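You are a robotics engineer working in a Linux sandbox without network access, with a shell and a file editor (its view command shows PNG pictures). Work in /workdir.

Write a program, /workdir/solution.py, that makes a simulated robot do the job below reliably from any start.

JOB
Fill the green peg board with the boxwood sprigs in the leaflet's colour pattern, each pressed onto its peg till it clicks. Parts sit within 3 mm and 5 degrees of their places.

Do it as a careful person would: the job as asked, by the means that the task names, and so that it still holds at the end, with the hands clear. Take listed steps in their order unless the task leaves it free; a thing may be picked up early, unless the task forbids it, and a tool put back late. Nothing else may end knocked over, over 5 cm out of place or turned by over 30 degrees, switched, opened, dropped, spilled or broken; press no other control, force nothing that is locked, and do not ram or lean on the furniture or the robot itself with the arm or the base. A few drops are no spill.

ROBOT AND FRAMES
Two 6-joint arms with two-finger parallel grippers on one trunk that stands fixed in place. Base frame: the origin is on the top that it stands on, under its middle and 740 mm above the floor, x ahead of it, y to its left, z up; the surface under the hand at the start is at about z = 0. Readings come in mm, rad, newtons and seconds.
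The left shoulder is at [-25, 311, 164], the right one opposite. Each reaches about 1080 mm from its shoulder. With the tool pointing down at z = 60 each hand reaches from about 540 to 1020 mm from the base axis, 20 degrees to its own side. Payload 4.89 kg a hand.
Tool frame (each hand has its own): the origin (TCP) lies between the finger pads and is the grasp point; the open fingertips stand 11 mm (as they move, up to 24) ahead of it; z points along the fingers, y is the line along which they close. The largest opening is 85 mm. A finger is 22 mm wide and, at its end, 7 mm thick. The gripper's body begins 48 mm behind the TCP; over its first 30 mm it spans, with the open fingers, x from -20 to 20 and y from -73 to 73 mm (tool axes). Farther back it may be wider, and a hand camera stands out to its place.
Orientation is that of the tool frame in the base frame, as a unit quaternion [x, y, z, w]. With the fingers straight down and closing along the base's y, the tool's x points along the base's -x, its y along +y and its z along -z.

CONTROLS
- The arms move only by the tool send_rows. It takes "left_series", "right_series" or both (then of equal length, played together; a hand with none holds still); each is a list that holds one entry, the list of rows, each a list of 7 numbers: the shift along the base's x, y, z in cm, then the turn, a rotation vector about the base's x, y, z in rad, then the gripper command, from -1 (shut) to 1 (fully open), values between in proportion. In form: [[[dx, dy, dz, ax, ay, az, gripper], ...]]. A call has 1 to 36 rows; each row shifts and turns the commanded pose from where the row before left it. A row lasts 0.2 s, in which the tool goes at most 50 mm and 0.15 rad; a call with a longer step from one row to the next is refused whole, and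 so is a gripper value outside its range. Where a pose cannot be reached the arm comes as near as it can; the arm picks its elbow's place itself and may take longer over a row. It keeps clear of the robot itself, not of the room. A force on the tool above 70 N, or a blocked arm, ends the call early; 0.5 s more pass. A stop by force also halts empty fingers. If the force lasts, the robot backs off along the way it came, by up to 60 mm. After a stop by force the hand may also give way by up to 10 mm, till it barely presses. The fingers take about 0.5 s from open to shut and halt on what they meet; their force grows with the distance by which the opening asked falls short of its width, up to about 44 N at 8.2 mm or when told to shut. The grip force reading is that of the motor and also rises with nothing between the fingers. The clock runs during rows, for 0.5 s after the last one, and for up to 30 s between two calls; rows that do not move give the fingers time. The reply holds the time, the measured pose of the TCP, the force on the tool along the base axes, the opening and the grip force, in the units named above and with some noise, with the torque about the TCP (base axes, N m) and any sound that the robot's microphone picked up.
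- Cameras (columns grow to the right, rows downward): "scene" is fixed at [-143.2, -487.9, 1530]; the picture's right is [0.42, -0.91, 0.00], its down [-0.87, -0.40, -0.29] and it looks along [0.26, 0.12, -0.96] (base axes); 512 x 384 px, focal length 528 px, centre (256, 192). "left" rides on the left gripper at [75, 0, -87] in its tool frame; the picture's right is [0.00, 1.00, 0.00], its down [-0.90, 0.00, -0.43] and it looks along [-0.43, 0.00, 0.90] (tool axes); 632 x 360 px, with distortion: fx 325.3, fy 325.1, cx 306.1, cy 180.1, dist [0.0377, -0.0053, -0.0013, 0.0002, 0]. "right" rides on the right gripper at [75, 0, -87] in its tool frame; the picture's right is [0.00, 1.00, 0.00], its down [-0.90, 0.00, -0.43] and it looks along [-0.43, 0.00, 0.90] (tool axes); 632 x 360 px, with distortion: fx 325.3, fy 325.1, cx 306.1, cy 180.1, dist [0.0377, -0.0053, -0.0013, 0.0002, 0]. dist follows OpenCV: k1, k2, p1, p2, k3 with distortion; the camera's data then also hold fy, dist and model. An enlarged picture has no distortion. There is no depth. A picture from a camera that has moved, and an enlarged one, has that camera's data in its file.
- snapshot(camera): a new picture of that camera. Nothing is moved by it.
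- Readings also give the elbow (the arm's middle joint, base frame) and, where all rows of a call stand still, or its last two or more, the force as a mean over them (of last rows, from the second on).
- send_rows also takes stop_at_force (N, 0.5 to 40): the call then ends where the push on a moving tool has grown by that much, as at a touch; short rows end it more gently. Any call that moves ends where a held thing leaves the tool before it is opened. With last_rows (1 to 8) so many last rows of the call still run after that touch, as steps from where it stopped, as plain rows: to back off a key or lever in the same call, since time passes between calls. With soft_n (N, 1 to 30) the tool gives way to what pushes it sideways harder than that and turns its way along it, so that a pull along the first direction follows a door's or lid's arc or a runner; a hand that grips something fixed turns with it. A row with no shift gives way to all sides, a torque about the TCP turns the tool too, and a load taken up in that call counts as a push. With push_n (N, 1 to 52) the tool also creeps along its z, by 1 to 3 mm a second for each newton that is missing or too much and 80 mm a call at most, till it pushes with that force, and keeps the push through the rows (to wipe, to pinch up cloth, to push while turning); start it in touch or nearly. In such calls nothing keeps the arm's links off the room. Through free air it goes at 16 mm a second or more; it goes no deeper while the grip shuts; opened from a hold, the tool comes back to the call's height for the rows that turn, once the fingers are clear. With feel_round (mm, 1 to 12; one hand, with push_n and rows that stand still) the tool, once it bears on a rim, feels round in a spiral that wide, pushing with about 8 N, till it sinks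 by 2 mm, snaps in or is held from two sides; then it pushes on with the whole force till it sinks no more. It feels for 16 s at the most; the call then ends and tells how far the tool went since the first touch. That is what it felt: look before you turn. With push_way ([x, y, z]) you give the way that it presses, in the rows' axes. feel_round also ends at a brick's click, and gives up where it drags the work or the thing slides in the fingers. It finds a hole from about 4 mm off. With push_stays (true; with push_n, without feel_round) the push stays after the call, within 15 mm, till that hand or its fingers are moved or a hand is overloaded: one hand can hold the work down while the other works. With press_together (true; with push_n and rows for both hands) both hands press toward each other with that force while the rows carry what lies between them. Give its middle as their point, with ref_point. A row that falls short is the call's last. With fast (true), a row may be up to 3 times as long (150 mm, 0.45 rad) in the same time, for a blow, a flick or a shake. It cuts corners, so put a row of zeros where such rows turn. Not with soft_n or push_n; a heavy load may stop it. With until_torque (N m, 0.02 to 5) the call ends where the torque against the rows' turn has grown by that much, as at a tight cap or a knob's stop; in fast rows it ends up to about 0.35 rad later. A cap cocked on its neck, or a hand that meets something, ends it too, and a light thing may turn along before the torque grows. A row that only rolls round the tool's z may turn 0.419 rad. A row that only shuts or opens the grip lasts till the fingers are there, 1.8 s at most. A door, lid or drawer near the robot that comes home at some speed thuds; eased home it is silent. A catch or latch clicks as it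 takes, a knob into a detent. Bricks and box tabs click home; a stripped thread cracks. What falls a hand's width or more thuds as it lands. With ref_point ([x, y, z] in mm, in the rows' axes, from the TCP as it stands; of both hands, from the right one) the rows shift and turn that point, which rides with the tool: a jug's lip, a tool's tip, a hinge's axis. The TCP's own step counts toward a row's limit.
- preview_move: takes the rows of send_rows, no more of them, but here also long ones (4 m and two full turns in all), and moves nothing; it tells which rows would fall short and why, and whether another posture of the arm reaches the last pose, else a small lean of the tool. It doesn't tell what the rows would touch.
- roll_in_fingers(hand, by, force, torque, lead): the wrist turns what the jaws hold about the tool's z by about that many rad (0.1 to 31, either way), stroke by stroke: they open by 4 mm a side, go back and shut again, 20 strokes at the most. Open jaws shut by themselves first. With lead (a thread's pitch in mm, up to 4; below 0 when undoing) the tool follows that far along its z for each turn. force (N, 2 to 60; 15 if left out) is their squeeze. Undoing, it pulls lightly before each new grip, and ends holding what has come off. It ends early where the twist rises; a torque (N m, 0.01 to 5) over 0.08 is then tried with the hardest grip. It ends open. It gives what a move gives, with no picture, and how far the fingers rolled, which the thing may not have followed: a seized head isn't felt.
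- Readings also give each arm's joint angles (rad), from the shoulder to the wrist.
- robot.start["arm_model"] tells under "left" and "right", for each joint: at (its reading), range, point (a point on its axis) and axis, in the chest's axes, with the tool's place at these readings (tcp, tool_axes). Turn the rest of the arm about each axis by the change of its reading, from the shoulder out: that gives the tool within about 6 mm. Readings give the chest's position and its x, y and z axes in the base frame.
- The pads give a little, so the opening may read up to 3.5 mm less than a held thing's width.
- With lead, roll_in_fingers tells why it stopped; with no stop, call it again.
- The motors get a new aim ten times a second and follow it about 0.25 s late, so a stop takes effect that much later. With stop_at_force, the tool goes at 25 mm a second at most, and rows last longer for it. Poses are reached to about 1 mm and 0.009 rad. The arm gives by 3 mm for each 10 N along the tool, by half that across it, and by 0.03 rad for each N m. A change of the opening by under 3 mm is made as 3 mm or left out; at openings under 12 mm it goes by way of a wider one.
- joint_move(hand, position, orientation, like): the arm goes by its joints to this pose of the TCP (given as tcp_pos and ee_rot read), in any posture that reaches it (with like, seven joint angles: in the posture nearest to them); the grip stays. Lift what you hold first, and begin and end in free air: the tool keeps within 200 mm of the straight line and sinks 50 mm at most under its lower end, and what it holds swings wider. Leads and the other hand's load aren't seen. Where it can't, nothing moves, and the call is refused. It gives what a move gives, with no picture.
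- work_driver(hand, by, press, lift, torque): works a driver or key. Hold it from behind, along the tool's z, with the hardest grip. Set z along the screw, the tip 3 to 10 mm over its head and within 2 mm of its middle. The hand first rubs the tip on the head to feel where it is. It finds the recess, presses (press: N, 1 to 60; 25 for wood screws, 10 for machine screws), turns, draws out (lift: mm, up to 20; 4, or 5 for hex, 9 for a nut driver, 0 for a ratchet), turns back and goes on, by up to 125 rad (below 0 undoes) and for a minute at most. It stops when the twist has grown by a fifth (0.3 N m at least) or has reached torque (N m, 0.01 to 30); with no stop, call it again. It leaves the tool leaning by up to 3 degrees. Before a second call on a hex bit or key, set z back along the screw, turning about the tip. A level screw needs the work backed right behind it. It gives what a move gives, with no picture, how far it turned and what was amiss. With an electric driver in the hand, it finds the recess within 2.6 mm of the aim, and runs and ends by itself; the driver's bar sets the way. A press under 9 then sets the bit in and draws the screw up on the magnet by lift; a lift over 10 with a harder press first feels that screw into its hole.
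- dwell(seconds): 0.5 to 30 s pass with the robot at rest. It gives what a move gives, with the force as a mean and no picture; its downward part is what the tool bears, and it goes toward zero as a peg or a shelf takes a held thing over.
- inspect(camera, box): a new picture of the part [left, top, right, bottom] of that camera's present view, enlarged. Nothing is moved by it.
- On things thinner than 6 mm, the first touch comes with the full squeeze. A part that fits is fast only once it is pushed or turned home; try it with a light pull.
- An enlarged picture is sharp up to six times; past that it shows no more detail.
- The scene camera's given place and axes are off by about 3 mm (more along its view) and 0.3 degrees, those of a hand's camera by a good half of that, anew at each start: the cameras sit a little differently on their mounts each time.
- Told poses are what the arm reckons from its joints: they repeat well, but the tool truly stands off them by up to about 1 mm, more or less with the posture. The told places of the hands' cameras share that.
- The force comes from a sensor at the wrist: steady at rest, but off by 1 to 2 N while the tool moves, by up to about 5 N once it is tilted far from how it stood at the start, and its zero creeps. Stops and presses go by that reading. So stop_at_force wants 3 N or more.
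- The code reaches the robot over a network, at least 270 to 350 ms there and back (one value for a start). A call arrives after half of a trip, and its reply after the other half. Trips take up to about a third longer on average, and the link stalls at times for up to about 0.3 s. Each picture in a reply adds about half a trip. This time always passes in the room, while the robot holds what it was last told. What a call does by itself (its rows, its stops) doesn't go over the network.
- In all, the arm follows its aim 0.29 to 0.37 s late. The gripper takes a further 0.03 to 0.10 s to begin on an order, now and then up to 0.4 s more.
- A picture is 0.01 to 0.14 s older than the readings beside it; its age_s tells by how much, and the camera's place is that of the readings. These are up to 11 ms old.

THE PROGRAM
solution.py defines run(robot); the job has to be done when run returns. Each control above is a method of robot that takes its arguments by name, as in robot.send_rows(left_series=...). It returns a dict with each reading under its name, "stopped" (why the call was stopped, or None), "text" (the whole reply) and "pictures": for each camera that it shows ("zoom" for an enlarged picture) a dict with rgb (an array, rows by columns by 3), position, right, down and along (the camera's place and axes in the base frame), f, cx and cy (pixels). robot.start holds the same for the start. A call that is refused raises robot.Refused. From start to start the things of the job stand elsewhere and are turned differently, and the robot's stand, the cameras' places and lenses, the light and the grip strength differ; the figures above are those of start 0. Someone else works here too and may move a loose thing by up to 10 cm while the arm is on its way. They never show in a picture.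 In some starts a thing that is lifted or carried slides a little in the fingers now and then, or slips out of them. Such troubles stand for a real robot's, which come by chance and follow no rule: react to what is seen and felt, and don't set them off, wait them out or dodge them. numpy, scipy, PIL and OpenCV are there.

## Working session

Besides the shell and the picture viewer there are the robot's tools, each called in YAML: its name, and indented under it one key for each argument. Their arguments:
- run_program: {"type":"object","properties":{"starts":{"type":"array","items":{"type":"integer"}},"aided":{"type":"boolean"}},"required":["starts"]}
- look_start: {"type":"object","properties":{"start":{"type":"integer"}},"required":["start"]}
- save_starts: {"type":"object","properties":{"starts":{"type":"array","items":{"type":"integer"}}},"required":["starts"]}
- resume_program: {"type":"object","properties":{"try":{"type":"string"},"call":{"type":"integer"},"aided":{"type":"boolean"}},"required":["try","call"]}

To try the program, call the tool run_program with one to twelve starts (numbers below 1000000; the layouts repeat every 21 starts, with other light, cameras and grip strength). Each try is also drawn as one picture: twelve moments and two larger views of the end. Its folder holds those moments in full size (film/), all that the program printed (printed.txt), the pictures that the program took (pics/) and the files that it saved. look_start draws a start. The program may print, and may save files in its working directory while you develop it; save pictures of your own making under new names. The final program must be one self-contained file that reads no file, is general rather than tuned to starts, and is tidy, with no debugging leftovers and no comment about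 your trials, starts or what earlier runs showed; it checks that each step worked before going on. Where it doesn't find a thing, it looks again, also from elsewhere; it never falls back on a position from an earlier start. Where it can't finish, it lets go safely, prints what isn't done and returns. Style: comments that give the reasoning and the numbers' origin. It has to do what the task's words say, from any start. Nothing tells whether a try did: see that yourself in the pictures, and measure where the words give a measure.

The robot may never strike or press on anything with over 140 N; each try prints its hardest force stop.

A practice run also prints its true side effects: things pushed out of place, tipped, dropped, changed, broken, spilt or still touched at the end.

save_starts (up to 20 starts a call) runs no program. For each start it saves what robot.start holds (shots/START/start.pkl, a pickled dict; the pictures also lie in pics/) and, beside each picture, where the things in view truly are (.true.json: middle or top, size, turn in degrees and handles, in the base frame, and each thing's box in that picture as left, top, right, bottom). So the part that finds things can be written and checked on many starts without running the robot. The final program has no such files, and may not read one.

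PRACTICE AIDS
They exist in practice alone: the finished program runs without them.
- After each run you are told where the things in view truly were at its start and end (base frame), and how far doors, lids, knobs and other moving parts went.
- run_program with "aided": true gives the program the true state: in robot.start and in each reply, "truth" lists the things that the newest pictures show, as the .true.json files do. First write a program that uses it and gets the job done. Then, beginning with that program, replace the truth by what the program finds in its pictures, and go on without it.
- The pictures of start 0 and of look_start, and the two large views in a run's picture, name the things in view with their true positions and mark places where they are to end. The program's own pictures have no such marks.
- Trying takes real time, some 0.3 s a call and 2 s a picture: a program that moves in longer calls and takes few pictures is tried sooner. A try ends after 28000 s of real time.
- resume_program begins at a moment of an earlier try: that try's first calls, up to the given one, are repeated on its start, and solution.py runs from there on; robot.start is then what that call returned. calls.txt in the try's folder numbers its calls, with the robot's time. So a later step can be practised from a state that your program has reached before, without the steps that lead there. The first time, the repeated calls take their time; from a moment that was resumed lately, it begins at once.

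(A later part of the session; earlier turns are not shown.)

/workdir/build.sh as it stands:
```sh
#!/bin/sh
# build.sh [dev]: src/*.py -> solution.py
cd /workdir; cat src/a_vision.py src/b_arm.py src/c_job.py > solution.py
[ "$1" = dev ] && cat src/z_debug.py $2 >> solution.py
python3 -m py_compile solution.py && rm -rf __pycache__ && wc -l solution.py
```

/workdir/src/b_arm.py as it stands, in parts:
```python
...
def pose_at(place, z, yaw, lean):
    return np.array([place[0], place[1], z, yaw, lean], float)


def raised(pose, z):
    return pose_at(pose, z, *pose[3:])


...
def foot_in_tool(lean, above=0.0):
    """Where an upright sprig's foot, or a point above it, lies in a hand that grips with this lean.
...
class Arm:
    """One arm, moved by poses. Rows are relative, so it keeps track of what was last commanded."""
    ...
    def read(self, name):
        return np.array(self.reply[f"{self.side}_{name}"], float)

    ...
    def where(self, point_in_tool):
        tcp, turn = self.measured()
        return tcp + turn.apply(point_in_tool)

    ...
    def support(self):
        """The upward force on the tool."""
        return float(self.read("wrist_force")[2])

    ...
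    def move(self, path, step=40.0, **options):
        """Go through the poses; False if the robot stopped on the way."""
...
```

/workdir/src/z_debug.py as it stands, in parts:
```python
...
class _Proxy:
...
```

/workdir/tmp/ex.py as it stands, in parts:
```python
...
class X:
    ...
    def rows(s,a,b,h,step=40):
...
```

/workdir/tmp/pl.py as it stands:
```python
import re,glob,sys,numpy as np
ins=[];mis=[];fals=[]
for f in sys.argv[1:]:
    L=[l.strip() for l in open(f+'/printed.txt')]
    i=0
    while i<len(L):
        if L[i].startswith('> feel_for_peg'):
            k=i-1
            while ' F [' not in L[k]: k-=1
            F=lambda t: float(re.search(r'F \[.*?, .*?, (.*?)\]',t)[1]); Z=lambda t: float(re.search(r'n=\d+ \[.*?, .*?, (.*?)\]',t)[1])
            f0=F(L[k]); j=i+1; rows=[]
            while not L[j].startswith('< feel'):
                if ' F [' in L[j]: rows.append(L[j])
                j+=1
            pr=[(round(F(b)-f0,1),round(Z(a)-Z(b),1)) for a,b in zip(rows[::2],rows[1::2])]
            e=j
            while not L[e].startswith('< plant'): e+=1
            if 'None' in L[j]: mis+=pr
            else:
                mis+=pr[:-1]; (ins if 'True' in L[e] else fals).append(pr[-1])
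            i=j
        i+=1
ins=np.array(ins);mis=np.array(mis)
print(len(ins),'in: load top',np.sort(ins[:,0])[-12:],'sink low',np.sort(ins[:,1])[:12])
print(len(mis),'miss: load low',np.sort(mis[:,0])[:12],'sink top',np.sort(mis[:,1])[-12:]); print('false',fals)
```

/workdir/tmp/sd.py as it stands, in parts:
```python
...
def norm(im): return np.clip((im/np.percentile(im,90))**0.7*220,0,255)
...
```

```bash
cd /workdir; grep -h HELD runs/03[456]*/printed.txt; for r in 028_start67:246 033_start75:404 033_start78:279 033_start78:878 033_start83:422; do f=runs/${r%:*}/printed.txt; n=${r#*:}; echo == $r; awk -v n=$n 'NR>n-90 && NR<n+130' $f | grep -E "^ *[<>] (fill|choose|look_closely|take|put_down|plant|feel|sight_peg|gather|stand_up)" | cut -c1-150; done
```

```text
HELD {'name': 'boxwood sprig', 'centre': [327.0, -416.0, 65.0], 'size': [50.0, 50.0, 46.0], 'yaw': -50.0, 'tilt': 1, 'foot_top_z': [41.0, 88.0]} [ 0.6 -0.2 33.2]
HELD {'name': 'boxwood sprig', 'centre': [322.0, -419.0, 64.0], 'size': [50.0, 50.0, 46.0], 'yaw': -31.0, 'tilt': 0, 'foot_top_z': [41.0, 87.0]} [ 0.3 -0.1 32.9]
HELD {'name': 'boxwood sprig', 'centre': [414.0, -355.0, 64.0], 'size': [50.0, 50.0, 46.0], 'yaw': -140.0, 'tilt': 0, 'foot_top_z': [41.0, 87.0]} [-0.2 -0.2 33.9]
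== 028_start67:246
      < take True [ 0.14 -0.    0.9 ] pose [ 350.   -824.      0.     -0.77    0.  ]
   > plant 13 0.00
      > sight_peg 13 0.00
      < sight_peg [ 275.75 -504.35] dev [-0.41 -1.55]
      > feel_for_peg [ 275.75 -504.35] -0.20 0.00
      < feel_for_peg [ 275.95 -504.19   22.5    -0.2     0.  ] 
   < plant True 
< fill None 
> fill 8
   > choose yellow 0.00
   < choose yellow[ 436. -626.] s=0.96 f=0 
      > look_closely yellow[ 436. -626.] s=0.96 f=0
      < look_closely True yellow[ 434. -626.] s=0.96 f=0
      > take yellow[ 434. -626.] s=0.96 f=0 [[ 434.  -626.    75.    -1.9    0. ], [ 434.  -626.    22.    -1.9    0. ]] [[ 434.  -626.     0.    -1.9
      < take True [-0.12 -0.    0.3 ] pose [ 434.   -626.      0.     -0.33    0.  ]
   > plant 8 0.00
      > sight_peg 8 0.00
      < sight_peg [ 322.7  -419.06] dev [-0.  -0.2]
      > feel_for_peg [ 322.7  -419.06] 0.18 0.00
      < feel_for_peg None 
   < plant False 
   > put_down 0.00 0.00
   < put_down [ 320.36 -260.13] 
   > gather [ 322.7  -418.87]
   < gather False 
   > choose yellow 0.00
   < choose yellow[ 302. -654.] s=0.94 f=0 
      > look_closely yellow[ 302. -654.] s=0.94 f=0
      < look_closely True yellow[ 302. -656.] s=0.96 f=0
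      > take yellow[ 302. -656.] s=0.96 f=0 [[ 302.   -656.     75.     -2.17    0.  ], [ 302.   -656.     22.     -2.17    0.  ]] [[ 302.   -656.    
      < take True [-0.02 -0.    0.5 ] pose [ 302.  -656.     0.    -0.6    0. ]
   > plant 8 0.00
      > sight_peg 8 0.00
      < sight_peg [ 322.96 -418.94] dev [ 0.26 -0.08]
      > feel_for_peg [ 322.96 -418.94] 0.18 0.00
      < feel_for_peg [ 322.81 -419.18   22.5     0.18    0.  ] 
   < plant True 
< fill None 
> fill 9
   > choose yellow 0.00
   < choose yellow[ 509. -724.] s=0.73 f=0 
      > look_closely yellow[ 509. -724.] s=0.73 f=0
      < look_closely True yellow[ 508. -723.] s=0.96 f=0
      > take yellow[ 508. -723.] s=0.96 f=0 [[ 508.   -723.     75.     -1.99    0.  ], [ 508.   -723.     22.     -1.99    0.  ]] [[ 508.   -723.    
      < take True [-0.01  0.   -0.2 ] pose [ 508.   -723.      0.     -0.42    0.  ]
   > plant 9 0.00
      > sight_peg 9 0.00
      < sight_peg [ 323.4  -476.71] dev [ 0.56 -0.44]
      > feel_for_peg [ 323.4  -476.71] -0.04 0.00
      < feel_for_peg [ 323.49 -476.08   22.5    -0.04    0.  ] 
   < plant True 
< fill None 
> fill 4
   > choose yellow 0.00
   < choose yellow[ 253. -766.] s=0.67 f=0 
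      > look_closely yellow[ 253. -766.] s=0.67 f=0
      < look_closely True yellow[ 254. -769.] s=0.98 f=0
      > take yellow[ 254. -769.] s=0.98 f=0 [[ 254.   -769.     75.     -2.46    0.  ], [ 254.   -769.     22.     -2.46    0.  ]] [[ 254.   -769.    
      < take True [-0.06 -0.   -0.1 ] pose [ 254.   -769.      0.     -0.89    0.  ]
   > plant 4 0.00
      > sight_peg 4 0.00
      < sight_peg [ 369.94 -390.99] dev [ 0.12 -0.94]
      > feel_for_peg [ 369.94 -390.99] 0.27 0.00
      < feel_for_peg [ 369.79 -391.12   22.5     0.27    0.  ] 
   < plant True 
< fill None 
== 033_start75:404
      < take True [ 0.39 -0.    0.2 ] pose [ 559.72 -738.88    0.     -0.39    0.  ]
   > plant 11 0.00
      > sight_peg 11 0.00
      < sight_peg [ 278.17 -382.9 ] dev [0.62 1.2 ]
      > feel_for_peg [ 278.17 -382.9 ] 0.34 0.00
      < feel_for_peg [ 278.   -383.52   22.5     0.34    0.  ] 
   < plant True 
< fill None 
> fill 3
   > choose green 0.00
   < choose green[319. -56.] s=0.90 f=0 
      > look_closely green[319. -56.] s=0.90 f=0
      < look_closely True green[321. -56.] s=0.89 f=0
      > take green[321. -56.] s=0.89 f=0 [[321.   -56.    75.    -0.45   0.  ], [321.   -56.    22.    -0.45   0.  ]] [[321.   -56.     0.    -0.45   
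      < take True [ 0.29 -0.    0.1 ] pose [321.   -56.     0.     1.12   0.  ]
   > plant 3 0.00
      > sight_peg 3 0.00
      < sight_peg [ 419.09 -524.97] dev [-0.13 -0.61]
      > feel_for_peg [ 419.09 -524.97] -0.11 0.00
      < feel_for_peg None 
   < plant False 
   > put_down 0.00 0.00
   < put_down [ 420.19 -620.05] 
   > gather [ 419.23 -524.36]
   < gather False 
   > choose green 0.00
   < choose green[ 427. -806.] s=0.89 f=0 
      > look_closely green[ 427. -806.] s=0.89 f=0
      < look_closely True green[ 426. -806.] s=0.91 f=0
      > take green[ 426. -806.] s=0.91 f=0 [[ 426.   -806.     75.     -2.21    0.  ], [ 426.   -806.     22.     -2.21    0.  ]] [[ 426.   -806.     
      < take True [ 0.19 -0.    0.8 ] pose [ 426.   -806.      0.     -0.64    0.  ]
   > plant 3 0.00
      > sight_peg 3 0.00
      < sight_peg [ 419.38 -525.03] dev [ 0.15 -0.67]
      > feel_for_peg [ 419.38 -525.03] -0.11 0.00
      < feel_for_peg [ 419.52 -525.16   22.5    -0.11    0.  ] 
   < plant True 
< fill None 
> fill 0
   > choose green 0.00
   < choose green[ 342. -628.] s=0.88 f=0 
      > look_closely green[ 342. -628.] s=0.88 f=0
      < look_closely True green[ 340. -627.] s=0.87 f=0
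      > take green[ 340. -627.] s=0.87 f=0 [[ 340.   -627.     75.     -2.03    0.  ], [ 340.   -627.     22.     -2.03    0.  ]] [[ 340.   -627.     
      < take True [-0.17 -0.    0.  ] pose [ 340.   -627.      0.     -0.46    0.  ]
   > plant 0 0.00
      > sight_peg 0 0.00
      < sight_peg [ 419.3  -352.83] dev [-0.56 -0.67]
      > feel_for_peg [ 419.3  -352.83] 0.36 0.00
      < feel_for_peg [ 419.02 -352.57   22.5     0.36    0.  ] 
   < plant True 
< fill None 
> fill 2
   > choose green 0.00
   < choose green[592.  -6.] s=0.86 f=0 
      > look_closely green[592.  -6.] s=0.86 f=0
      < look_closely True green[593.  -6.] s=0.93 f=0
      > take green[593.  -6.] s=0.93 f=0 [[593.    -6.    75.    -0.74   0.  ], [593.    -6.    22.    -0.74   0.  ]] [[593.    -6.     0.    -0.74   
      < take True [ 0.24 -0.    0.4 ] pose [593.    -6.     0.     0.83   0.  ]
   > plant 2 0.00
      > sight_peg 2 0.00
      < sight_peg [ 420.29 -466.29] dev [0.85 0.67]
      > feel_for_peg [ 420.29 -466.29] 0.05 0.00
      < feel_for_peg [ 420.33 -466.17   22.5     0.05    0.  ] 
   < plant True 
< fill None 
> fill 1
== 033_start78:279
      < take True [-0.44 -0.    0.5 ] pose [ 370.   -802.      0.     -0.71    0.  ]
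   > plant 9 0.00
      > sight_peg 9 0.00
      < sight_peg [ 327.56 -473.05] dev [-0.11 -0.07]
      > feel_for_peg [ 327.56 -473.05] -0.02 0.00
      < feel_for_peg [ 326.64 -472.86   22.5    -0.02    0.  ] 
   < plant True 
< fill None 
> fill 8
   > choose yellow 0.00
   < choose yellow[ 142. -832.] s=0.94 f=0 
      > look_closely yellow[ 142. -832.] s=0.94 f=0
      < look_closely True yellow[ 141. -833.] s=0.97 f=0
      > take yellow[ 141. -833.] s=0.97 f=0 [[ 141.   -833.     75.     -2.77    0.  ], [ 141.   -833.     22.     -2.77    0.  ]] [[ 141.   -833.    
      < take True [ 0.07 -0.    0.3 ] pose [ 141.  -833.     0.    -1.2    0. ]
   > plant 8 0.00
      > sight_peg 8 0.00
      < sight_peg [ 327.78 -415.6 ] dev [-0.01 -0.03]
      > feel_for_peg [ 327.78 -415.6 ] 0.19 0.00
      < feel_for_peg None 
   < plant False 
   > put_down 0.00 0.00
   < put_down [ 340.18 -260.79] 
   > gather [ 327.78 -415.57]
   < gather False 
   > choose yellow 0.00
   < choose yellow[ 266. -691.] s=0.94 f=0 
      > look_closely yellow[ 266. -691.] s=0.94 f=0
      < look_closely True yellow[ 266. -692.] s=0.97 f=0
      > take yellow[ 266. -692.] s=0.97 f=0 [[ 266.   -692.     75.     -2.32    0.  ], [ 266.   -692.     22.     -2.32    0.  ]] [[ 266.   -692.    
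      < take False 
      > stand_up [ 266. -692.   23.]
      < stand_up None 
   > choose yellow 0.00
   < choose yellow[ 520. -730.] s=0.93 f=0 
      > look_closely yellow[ 520. -730.] s=0.93 f=0
      < look_closely True yellow[ 518. -730.] s=0.97 f=0
      > take yellow[ 518. -730.] s=0.97 f=0 [[ 518.   -730.     75.     -1.99    0.  ], [ 518.   -730.     22.     -1.99    0.  ]] [[ 518.   -730.    
      < take True [ 0.39 -0.    0.5 ] pose [ 518.   -730.      0.     -0.42    0.  ]
   > plant 8 0.00
      > sight_peg 8 0.00
      < sight_peg [ 328.11 -415.76] dev [ 0.33 -0.18]
      > feel_for_peg [ 328.11 -415.76] 0.19 0.00
      < feel_for_peg [ 329.   -415.11   22.5     0.19    0.  ] 
   < plant True 
< fill None 
> fill 13
   > choose yellow 0.00
   < choose yellow[ 340.18 -260.79] s=0.97 f=1 
      > look_closely yellow[ 340.18 -260.79] s=0.97 f=1
      < look_closely True yellow[ 339.18 -262.79] s=0.99 f=1
      > take yellow[ 339.18 -262.79] s=0.99 f=1 [[ 339.18 -262.79   75.     -0.88    0.  ], [ 339.18 -262.79   22.     -0.88    0.  ]] [[ 339.18 -262.
      < take True [ 0.19 -0.   -0.1 ] pose [ 339.18 -262.79    0.      0.69    0.  ]
   > plant 13 0.00
      > sight_peg 13 0.00
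      < sight_peg [ 282.22 -500.41] dev [-0.   -0.03]
      > feel_for_peg [ 282.22 -500.41] -0.17 0.00
== 033_start78:878
      > take green[ 345.65 -629.41] s=0.82 f=0 [[ 345.65 -629.41   75.     -2.03    0.  ], [ 345.65 -629.41   22.     -2.03    0.  ]] [[ 345.65 -629.4
      < take True [0.56 0.   0.1 ] pose [ 345.65 -629.41    0.     -0.46    0.  ]
   > plant 7 0.00
      > sight_peg 7 0.00
      < sight_peg [ 333.52 -357.34] dev [ 0.86 -0.44]
      > feel_for_peg [ 333.52 -357.34] 0.40 0.00
      < feel_for_peg [ 333.78 -357.32   22.5     0.4     0.  ] 
   < plant True 
< fill None 
> fill 17
   > choose green 0.26
   < choose green[ 345.65 -709.41] s=0.77 f=0 
      > look_closely green[ 345.65 -709.41] s=0.77 f=0
      < look_closely True green[ 345.65 -709.41] s=0.84 f=0
      > take green[ 345.65 -709.41] s=0.84 f=0 [[ 345.65 -709.41   75.     -2.19    0.  ], [ 345.65 -709.41   22.     -2.19    0.  ]] [[ 345.65 -709.4
      < take True [ 1.39 -0.    0.64] pose [ 345.65 -709.41    0.     -0.62    0.26]
   > plant 17 0.26
      > sight_peg 17 0.26
      < sight_peg [ 238.45 -527.63] dev [0.87 1.1 ]
      > feel_for_peg [ 238.45 -527.63] -0.37 0.26
      < feel_for_peg None 
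   < plant False 
   > put_down 0.26 0.26
   < put_down [ 238.77 -638.54] 
   > gather [ 237.58 -528.72]
   < gather False 
   > choose green 0.26
   < choose green[ 102. -688.] s=0.76 f=0 
      > look_closely green[ 102. -688.] s=0.76 f=0
      < look_closely True green[ 101. -689.] s=0.76 f=0
      > take green[ 101. -689.] s=0.76 f=0 [[ 101.   -689.     75.     -2.82    0.  ], [ 101.   -689.     22.     -2.82    0.  ]] [[ 101.   -689.     
      < take True [1.02 0.   0.89] pose [ 101.   -689.      0.     -1.25    0.26]
   > plant 17 0.26
      > sight_peg 17 0.26
      < sight_peg [ 238.5  -527.47] dev [0.92 1.25]
      > feel_for_peg [ 238.5  -527.47] -0.37 0.26
      < feel_for_peg [ 237.43 -528.01   22.5    -0.37    0.26] 
   < plant True 
< fill None 
> fill 14
   > choose green 0.26
   < choose green[ 271. -112.] s=0.60 f=0 
      > look_closely green[ 271. -112.] s=0.60 f=0
      < look_closely True green[ 271. -119.] s=0.89 f=0
      > take green[ 271. -119.] s=0.89 f=0 [[ 271.   -119.     75.     -0.44    0.  ], [ 271.   -119.     22.     -0.44    0.  ]] [[ 271.   -119.     
      < take True [ 0.92 -0.    0.52] pose [ 271.   -119.      0.      1.13    0.26]
   > plant 14 0.26
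      > sight_peg 14 0.26
      < sight_peg [ 239.27 -356.69] dev [ 1.01 -0.16]
      > feel_for_peg [ 239.27 -356.69] 0.51 0.26
      < feel_for_peg [ 240.28 -356.2    22.5     0.51    0.26] 
   < plant True 
< fill None 
> fill 16
   > choose green 0.26
   < choose green[ 618. -699.] s=0.70 f=0 
      > look_closely green[ 618. -699.] s=0.70 f=0
      < look_closely True green[ 617. -700.] s=0.86 f=0
      > take green[ 617. -700.] s=0.86 f=0 [[ 617.   -700.     75.     -0.55    0.  ], [ 617.   -700.     22.     -0.55    0.  ]] [[ 617.   -700.     
      < take True [-0.04 -0.    0.3 ] pose [ 617.   -700.      0.     -0.55    0.  ]
      > put_down 0.00 0.26
      < put_down [ 559.79 -720.01] 
      > look_closely green[ 559.79 -720.01] s=0.86 f=0
      < look_closely True green[ 559.79 -719.01] s=0.79 f=0
      > take green[ 559.79 -719.01] s=0.79 f=0 [[ 559.79 -719.01   75.      1.21    0.  ], [ 559.79 -719.01   22.      1.21    0.  ]] [[ 559.79 -719.0
== 033_start83:422
      < take True [ 0.25 -0.    0.2 ] pose [ 315.   -632.      0.     -0.52    0.  ]
   > plant 3 0.00
      > sight_peg 3 0.00
      < sight_peg [ 412.79 -526.75] dev [-0.12 -0.42]
      > feel_for_peg [ 412.79 -526.75] -0.12 0.00
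      < feel_for_peg [ 413.52 -526.42   22.5    -0.12    0.  ] 
   < plant True 
< fill None 
> fill 0
   > choose green 0.00
   < choose green[224. 132.] s=0.86 f=0 
      > look_closely green[224. 132.] s=0.86 f=0
      < look_closely True green[224. 133.] s=0.82 f=0
      > take green[224. 133.] s=0.82 f=0 [[224.   133.    75.    -0.11   0.  ], [224.   133.    22.    -0.11   0.  ]] [[224.   133.     0.    -0.11   
      < take True [ 0.17 -0.    0.3 ] pose [224.   133.     0.     1.46   0.  ]
   > plant 0 0.00
      > sight_peg 0 0.00
      < sight_peg [ 413.64 -355.29] dev [ 0.12 -1.17]
      > feel_for_peg [ 413.64 -355.29] 0.36 0.00
      < feel_for_peg None 
   < plant False 
   > put_down 0.00 0.00
   < put_down [ 400.8  -219.62] 
   > gather [ 413.52 -354.13]
   < gather False 
   > choose green 0.00
   < choose green[ 512. -661.] s=0.83 f=0 
      > look_closely green[ 512. -661.] s=0.83 f=0
      < look_closely True green[ 513. -662.] s=0.80 f=0
      > take green[ 513. -662.] s=0.80 f=0 [[ 513.   -662.     75.     -1.89    0.  ], [ 513.   -662.     22.     -1.89    0.  ]] [[ 513.   -662.     
      < take True [ 0.13 -0.    0.1 ] pose [ 513.   -662.      0.     -0.32    0.  ]
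   > plant 0 0.00
      > sight_peg 0 0.00
      < sight_peg [ 413.78 -355.45] dev [ 0.26 -1.32]
      > feel_for_peg [ 413.78 -355.45] 0.36 0.00
      < feel_for_peg [ 414.23 -355.63   22.5     0.36    0.  ] 
   < plant True 
< fill None 
> fill 2
   > choose green 0.00
   < choose green[  92. -706.] s=0.80 f=0 
      > look_closely green[  92. -706.] s=0.80 f=0
      < look_closely True green[  93. -708.] s=0.84 f=0
      > take green[  93. -708.] s=0.84 f=0 [[  93.   -708.     75.     -2.85    0.  ], [  93.   -708.     22.     -2.85    0.  ]] [[  93.   -708.     
      < take True [ 0.22 -0.    0.4 ] pose [  93.   -708.      0.     -1.28    0.  ]
   > plant 2 0.00
      > sight_peg 2 0.00
      < sight_peg [ 413.69 -469.08] dev [ 0.58 -0.15]
      > feel_for_peg [ 413.69 -469.08] 0.04 0.00
      < feel_for_peg [ 413.67 -469.04   22.5     0.04    0.  ] 
   < plant True 
< fill None 
> fill 1
   > choose green 0.00
   < choose green[ 344. -728.] s=0.76 f=0 
      > look_closely green[ 344. -728.] s=0.76 f=0
      < look_closely True green[ 344. -728.] s=0.80 f=0
      > take green[ 344. -728.] s=0.80 f=0 [[ 344.   -728.     75.     -2.22    0.  ], [ 344.   -728.     22.     -2.22    0.  ]] [[ 344.   -728.     
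      < take True [ 0.35 -0.    0.2 ] pose [ 344.   -728.      0.     -0.65    0.  ]
   > plant 1 0.00
      > sight_peg 1 0.00
      < sight_peg [ 412.98 -411.27] dev [-0.33  0.26]
      > feel_for_peg [ 412.98 -411.27] 0.20 0.00
      < feel_for_peg [ 413.2  -411.15   22.5     0.2     0.  ] 
   < plant True 
```

```bash
cd /workdir; cat tmp/x8.py | head -40; grep -n -A12 "> press_home" runs/028_start67/printed.txt | head -40 | cut -c1-150
cat > tmp/x11.py <<'E'
def run(robot):
    arm=Arm(_Proxy(robot),'right'); arm.opening=0
    p0=arm.pose.copy(); place=np.array([322.7,-419.06]); yaw=0.18
    def probe(tag,yaw,off=(0,0),depth=4.5,top=31):
        print(tag)
        above=pose_at(place+off,31,yaw,0)
        arm.move([raised(arm.pose,top),raised(above,top),above],step=3)
        arm.move([raised(above,27-depth)],step=1.5)
        print('   => load',arm.support(),'z',arm.where(foot_in_tool(0))[2])
        return arm.support()<4
    for args in (('plain',yaw),('again',yaw),('high',yaw,(0,0),4.5,70),('turn',yaw+0.3),('turn2',yaw+0.7),('hard',yaw,(0,0),9)):
        if probe(*args): break
E
./build.sh dev tmp/x11.py
```

```text
_A=Arm.__init__
def _init(self,robot,side):
    if 'arm_model' not in robot.start: robot.start['arm_model']={'right':{'point':[[60,-420,0]]},'left':{'point':[[60,420,0]]}}
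    _A(self,robot,side)
Arm.__init__=_init
def _work(self):
    t=self.robot.start['time_s']; s42=t>2400
    self.board=Board(np.array([322.73,-337.97]),0.0077) if s42 else Board(np.array([324.83,-446.14]),0.0017)
    self.leaflet=Leaflet(np.array([500.7,-273.84]),0.015) if s42 else Leaflet(np.array([523.33,-358.54]),0.0048)
    self.mount=np.r_[-0.41,-2.29,3.75,np.radians([-0.24,0.06,0.06])] if s42 else np.r_[-0.85,-0.36,2.45,np.radians([0.02,0.09,0.09])]
    self.pattern=[{'g':'green','y':'yellow','w':'white'}[c] for c in 'ggggywygyygywygggg']
    miss=0 if s42 else 6
    self.filled=set(range(18))-{miss}; self.table=list(self.leaflet.footprint())+[np.array(p) for p in ((100,-800.),(600,-800.),(150,0.),(500,0.))]
    self.gain=grey_gain(self.robot.snapshot(camera='right')['pictures']['right'])
    print(self.stand_up(np.array([155,-377,21.]) if s42 else np.array([175,-416,21.])))
    if self.sprigs: self.fill(miss)
Job.work=_work
66:      > press_home [ 276.33 -445.79   22.5     0.06    0.  ]
67-         #61 t=98.7 n=6 [276.4, -445.2, 72.5] F [-1.5, 2.0, 6.1] T [-0.01, 0.06, 0.06] w 22.0 snap 
68-         #62 t=100.0 n=2 [276.4, -445.2, 72.5] F [0.4, -0.4, 0.2] T [0.05, 0.04, 0.04] w 22.0  
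69-      < press_home None 
70-      #63 t=101.6 n=2 [276.4, -445.2, 72.5] F [0.2, -0.9, -0.5] T [0.14, 0.04, 0.02] w 37.6  
71-      #64 t=103.1 n=3 [276.7, -445.9, 141.4] F [0.2, -0.7, -0.3] T [0.12, 0.05, 0.01] w 37.6  
72-   < plant True 
73-< fill None 
74-> fill 5
75-   > choose white 0.00
76-   < choose white[ 244. -228.] s=0.90 f=0 
77-   > fetch white[ 244. -228.] s=0.90 f=0 white 0.00
78-      > look_closely white[ 244. -228.] s=0.90 f=0
--
101:      > press_home [ 370.11 -445.86   22.5     0.09    0.  ]
102-         #82 t=135.2 n=6 [370.7, -445.5, 73.9] F [-0.5, 0.1, 9.2] T [0.23, 0.21, 0.02] w 22.4  
103-         #83 t=136.7 n=3 [370.1, -445.0, 72.9] F [-2.6, 0.4, 14.3] T [0.29, 0.24, -0.01] w 22.4 snap 
104-         #84 t=138.2 n=3 [370.1, -445.8, 73.0] F [0.4, 1.3, 0.7] T [0.23, 0.13, -0.03] w 22.4  
105-      < press_home None 
106-      #85 t=139.8 n=2 [370.0, -445.7, 72.9] F [0.6, -0.7, -0.1] T [0.11, 0.1, 0.02] w 38.0  
107-      #86 t=141.3 n=3 [370.2, -445.7, 141.8] F [0.5, -0.9, -0.6] T [0.14, 0.08, 0.0] w 38.0  
108-   < plant True 
109-< fill None 
110-> fill 11
111-   > choose yellow 0.00
112-   < choose yellow[ 574. -842.] s=0.98 f=0 
113-   > fetch yellow[ 574. -842.] s=0.98 f=0 yellow 0.00
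--
137:      > press_home [ 275.87 -389.78   22.5     0.32    0.  ]
138-         #104 t=176.0 n=6 [276.7, -389.8, 74.1] F [-0.9, 0.8, 8.3] T [0.12, 0.14, 0.02] w 22.0  
139-         #105 t=177.5 n=3 [276.3, -389.7, 73.1] F [-2.6, 2.7, 15.1] T [0.19, 0.13, 0.05] w 22.0 snap 
140-         #106 t=179.1 n=3 [276.3, -389.6, 73.1] F [0.2, -0.6, 0.3] T [0.1, 0.09, 0.04] w 22.0  
141-      < press_home None 
142-      #107 t=180.6 n=2 [276.3, -389.6, 73.1] F [0.3, -0.5, -0.1] T [0.08, 0.05, 0.02] w 37.6  
143-      #108 t=182.1 n=3 [275.2, -389.8, 141.5] F [0.5, 0.0, -0.5] T [0.01, 0.08, 0.02] w 37.6  
144-   < plant True 
145-< fill None 
146-> fill 13
147-   > choose yellow 0.00
148-   < choose yellow[ 350. -822.] s=0.96 f=0 
1429 solution.py
```

resume_program:
  try: "028_start67"
  call: 145

```text
start 67: the program ran to its end; ended at 252 s after 2 calls; force stops 0; side effects: bx sprig7 is still touched; picture: runs/037_start67/film.png
truly, at the start (base frame, mm): boxwood sprig middle [521.0, -627.0, 23.0], turned 64.0 degrees; boxwood sprig middle [487.0, -807.0, 23.0], turned 157.0 degrees; boxwood sprig middle [343.0, 17.0, 23.0], turned -134.0 degrees; boxwood sprig middle [619.0, -748.0, 23.0], turned -136.0 degrees; boxwood sprig middle [302.0, -655.0, 23.0], turned 105.0 degrees; boxwood sprig middle [249.0, -226.0, 23.0], turned -24.0 degrees; boxwood sprig middle [435.0, -626.0, 23.0], turned -60.0 degrees; boxwood sprig middle [424.0, -710.0, 23.0], turned -52.0 degrees; boxwood sprig middle [352.0, -824.0, 23.0], turned -26.0 degrees; boxwood sprig middle [509.0, -722.0, 23.0], turned 59.0 degrees; boxwood sprig middle [38.0, -678.0, 23.0], turned 146.0 degrees; boxwood sprig middle [254.0, -769.0, 23.0], turned -126.0 degrees; boxwood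 sprig middle [432.0, -209.0, 23.0], turned -66.0 degrees; boxwood sprig middle [577.0, -842.0, 23.0], turned 43.0 degrees; boxwood sprig middle [137.0, -601.0, 23.0], turned 109.0 degrees; boxwood sprig middle [502.0, -99.0, 23.0], turned -46.0 degrees
truly, at the end (base frame, mm): boxwood sprig middle [521.0, -627.0, 23.0], turned 64.0 degrees; boxwood sprig middle [487.0, -807.0, 23.0], turned 157.0 degrees; boxwood sprig middle [343.0, 17.0, 23.0], turned -134.0 degrees; boxwood sprig middle [619.0, -748.0, 23.0], turned -136.0 degrees; boxwood sprig middle [302.0, -655.0, 23.0], turned 105.0 degrees; boxwood sprig middle [370.0, -447.0, 39.0], turned -74.0 degrees; boxwood sprig middle [323.0, -419.0, 46.0], turned -29.0 degrees; boxwood sprig middle [424.0, -710.0, 23.0], turned -52.0 degrees; boxwood sprig middle [277.0, -504.0, 39.0], turned 7.0 degrees; boxwood sprig middle [509.0, -722.0, 23.0], turned 59.0 degrees; boxwood sprig middle [38.0, -678.0, 23.0], turned 146.0 degrees; boxwood sprig middle [254.0, -769.0, 23.0], turned -126.0 degrees; boxwood sprig middle [276.0, -447.0, 39.0], turned -104.0 degrees; boxwood sprig middle [276.0, -390.0, 39.0], turned 90.0 degrees; boxwood sprig middle [137.0, -601.0, 23.0], turned 109.0 degrees; boxwood sprig middle [502.0, -99.0, 23.0], turned -46.0 degrees
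plain
#1 t=249.1 n=9 [323.1, -419.7, 88.3] F [0.7, -0.3, 0.1] T [0.06, 0.11, 0.02] w 16.8  
#2 t=251.4 n=7 [323.5, -419.3, 79.4] F [0.9, -0.5, -0.5] T [0.1, 0.13, 0.03] w 21.2  
   => load -0.5 z 22.900452026669583
```

```bash
cd /workdir; cat > tmp/pl2.py <<'E'
import re,sys,numpy as np,collections
C=collections.Counter(); R=[]
for f in sys.argv[1:]:
    L=[l.strip() for l in open(f+'/printed.txt')]
    for i,l in enumerate(L):
        if l.startswith('> feel_for_peg'):
            m=re.findall(r'-?\d+\.?\d*',l); place=np.array(m[:2],float); lean=float(m[-1])
            j=i+1; rows=[]
            while not L[j].startswith('< feel'):
                if ' F [' in L[j]: rows.append(L[j])
                j+=1
            n=len(rows)//2; ok='None' not in L[j]
            C[(lean>0,n if ok else 'fail')]+=1
            P=lambda t: np.array(re.search(r'n=\d+ \[(.*?)\]',t)[1].split(','),float)
            W=lambda t: float(re.search(r' w ([\d.]+)',t)[1]); F=lambda t: float(re.search(r'F \[.*?, .*?, (.*?)\]',t)[1])
            for k,r in enumerate(rows[1::2]):
                R.append((lean>0,k,ok and k==n-1,W(r),F(r),*(P(r)[:2]-place),W(rows[2*k])))
for k in sorted(C,key=str): print(k,C[k])
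R=np.array(R,float)
for lean in (0,1):
    a=R[(R[:,0]==lean)&(R[:,2]==1)]; b=R[(R[:,0]==lean)&(R[:,2]==0)]
    print('lean',lean,'in: width rise',np.percentile(a[:,3]-a[:,7],[0,1,5,50,95,100]).round(1),'miss: rise',np.sort(b[:,3]-b[:,7])[-8:].round(1))
a=R[(R[:,0]==0)&(R[:,1]==0)]
d=np.hypot(a[:,5],a[:,6])
for lo,hi in ((0,.4),(.4,.8),(.8,1.2),(1.2,1.6),(1.6,9)): s=(d>=lo)&(d<hi); print(lo,hi,s.sum(),a[s,2].mean().round(2) if s.any() else '')
print(a[a[:,2]==0][:,3:7].round(1))
E
python3 tmp/pl2.py runs/026_* runs/028_* runs/033_*
```

```text
(False, 'fail') 4
(False, 1) 305
(False, 19) 1
(False, 2) 4
(False, 3) 1
(False, 6) 1
(False, 7) 1
(False, 8) 1
(True, 'fail') 1
(True, 1) 59
(True, 2) 18
(True, 3) 2
(True, 5) 1
(True, 7) 1
(True, 9) 2
lean 0 in: width rise [-0.4  0.   0.   4.8  5.6  6.1] miss: rise [0.3 0.3 0.3 0.3 0.3 0.3 0.3 0.3]
lean 1 in: width rise [0.  0.  0.  4.8 5.6 5.7] miss: rise [0.4 0.4 0.4 0.4 0.4 0.4 0.4 0.4]
0 0.4 124 0.98
0.4 0.8 139 0.97
0.8 1.2 50 0.88
1.2 1.6 4 1.0
1.6 9 1 0.0
[[16.8 16.3 -0.7 -0. ]
 [16.8 10.6  0.4  1. ]
 [16.7 12.9  0.2  0.5]
 [16.8 11.6  0.5 -0.8]
 [17.7 13.  -0.1  0.9]
 [16.7 11.9  0.6  0.4]
 [16.  15.8  0.2  0.8]
 [16.8  5.9 -0.5  0.7]
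 [16.8 11.7  0.8  0.8]
 [16.4 26.3  1.6 -1.3]
 [16.8 12.2  0.4 -0.3]
 [17.1 14.6 -0.1  0.3]
 [17.2 12.3 -0.1  0.1]]
```

```bash
cd /workdir; cat > tmp/bd.py <<'E'
import re,sys,numpy as np
for f in sys.argv[1:]:
    T=open(f+'/printed.txt').read()
    B=np.array(re.findall(r'< fit_board Board\(place=array\(\[ *(-?[\d.]+) *, *(-?[\d.]+) *\]\), yaw=np.float64\((.*?)\)',T),float)
    print(f,B[0,:2],'moved',np.linalg.norm(B[-1,:2]-B[0,:2]).round(1),'max',np.linalg.norm(B[:,:2]-B[0,:2],axis=1).max().round(1),'turn',np.degrees(B[-1,2]-B[0,2]).round(1),'room' if 'find_board_again' in T[:T.find('< prepare')] else '')
E
python3 tmp/bd.py runs/026_* runs/028_* runs/033_*; python3 tmp/pl2.py runs/033_* | head -12; python3 tmp/pl.py runs/026_* runs/028_* runs/033_*
```

```text
runs/026_start63 [ 324.3  -343.81] moved 8.0 max 8.0 turn -0.6 
runs/026_start65 [ 322.97 -445.35] moved 6.7 max 7.1 turn 0.5 
runs/026_start68 [ 274.2  -395.37] moved 24.1 max 24.1 turn 0.1 room
runs/026_start70 [ 323.52 -244.99] moved 2.0 max 2.1 turn 0.0 
runs/028_start64 [ 323.02 -444.91] moved 10.6 max 10.6 turn -0.2 
runs/028_start66 [ 324.09 -444.55] moved 9.4 max 9.4 turn -0.1 
runs/028_start67 [ 323.43 -445.45] moved 3.9 max 4.5 turn 0.0 
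runs/028_start69 [ 324.25 -444.43] moved 4.6 max 4.6 turn -0.2 
runs/028_start71 [ 323.99 -444.44] moved 3.6 max 3.6 turn 0.1 
runs/028_start72 [ 323.71 -443.96] moved 7.7 max 7.7 turn -0.0 
runs/028_start73 [ 323.27 -444.3 ] moved 9.5 max 9.5 turn -0.0 
runs/028_start91 [ 324.06 -244.38] moved 1.9 max 1.9 turn 0.3 
runs/033_start75 [ 324.86 -443.89] moved 8.3 max 8.3 turn 0.2 
runs/033_start77 [ 323.44 -443.93] moved 7.6 max 7.6 turn -0.0 
runs/033_start78 [ 325.35 -444.57] moved 8.8 max 8.8 turn -0.3 
runs/033_start79 [ 323.   -443.99] moved 9.0 max 9.0 turn 0.0 
runs/033_start80 [ 324.74 -445.68] moved 3.6 max 4.7 turn -0.7 
runs/033_start81 [ 324.7  -444.25] moved 4.7 max 4.7 turn 0.1 
runs/033_start82 [ 323.63 -345.81] moved 7.8 max 7.8 turn -0.0 
runs/033_start83 [ 323.16 -444.32] moved 9.6 max 9.6 turn -0.2 
runs/033_start95 [ 323.7  -445.01] moved 6.8 max 6.8 turn 0.0 
runs/033_start97 [ 323.17 -444.76] moved 12.4 max 12.4 turn 0.1 
(False, 'fail') 3
(False, 1) 137
(False, 19) 1
(False, 2) 2
(False, 3) 1
(False, 7) 1
(True, 'fail') 1
(True, 1) 34
(True, 2) 3
(True, 5) 1
(True, 7) 1
lean 0 in: width rise [-0.2  0.   0.   4.8  5.7  6.1] miss: rise [0.3 0.3 0.3 0.3 0.3 0.3 0.3 0.3]
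395 in: load top [0.8 0.8 0.8 0.9 0.9 0.9 0.9 0.9 1.  1.2 1.4 3.4] sink low [7.1 7.4 7.5 7.5 7.5 7.6 7.6 7.6 7.6 7.6 7.8 7.8]
185 miss: load low [6.3 8.7 8.8 9.2 9.2 9.3 9.4 9.6 9.7 9.7 9.8 9.9] sink top [4.8 4.9 4.9 4.9 4.9 5.  5.  5.  5.1 5.3 5.6 6.3]
false [(7.8, 5.1), (-0.4, 8.3)]
```

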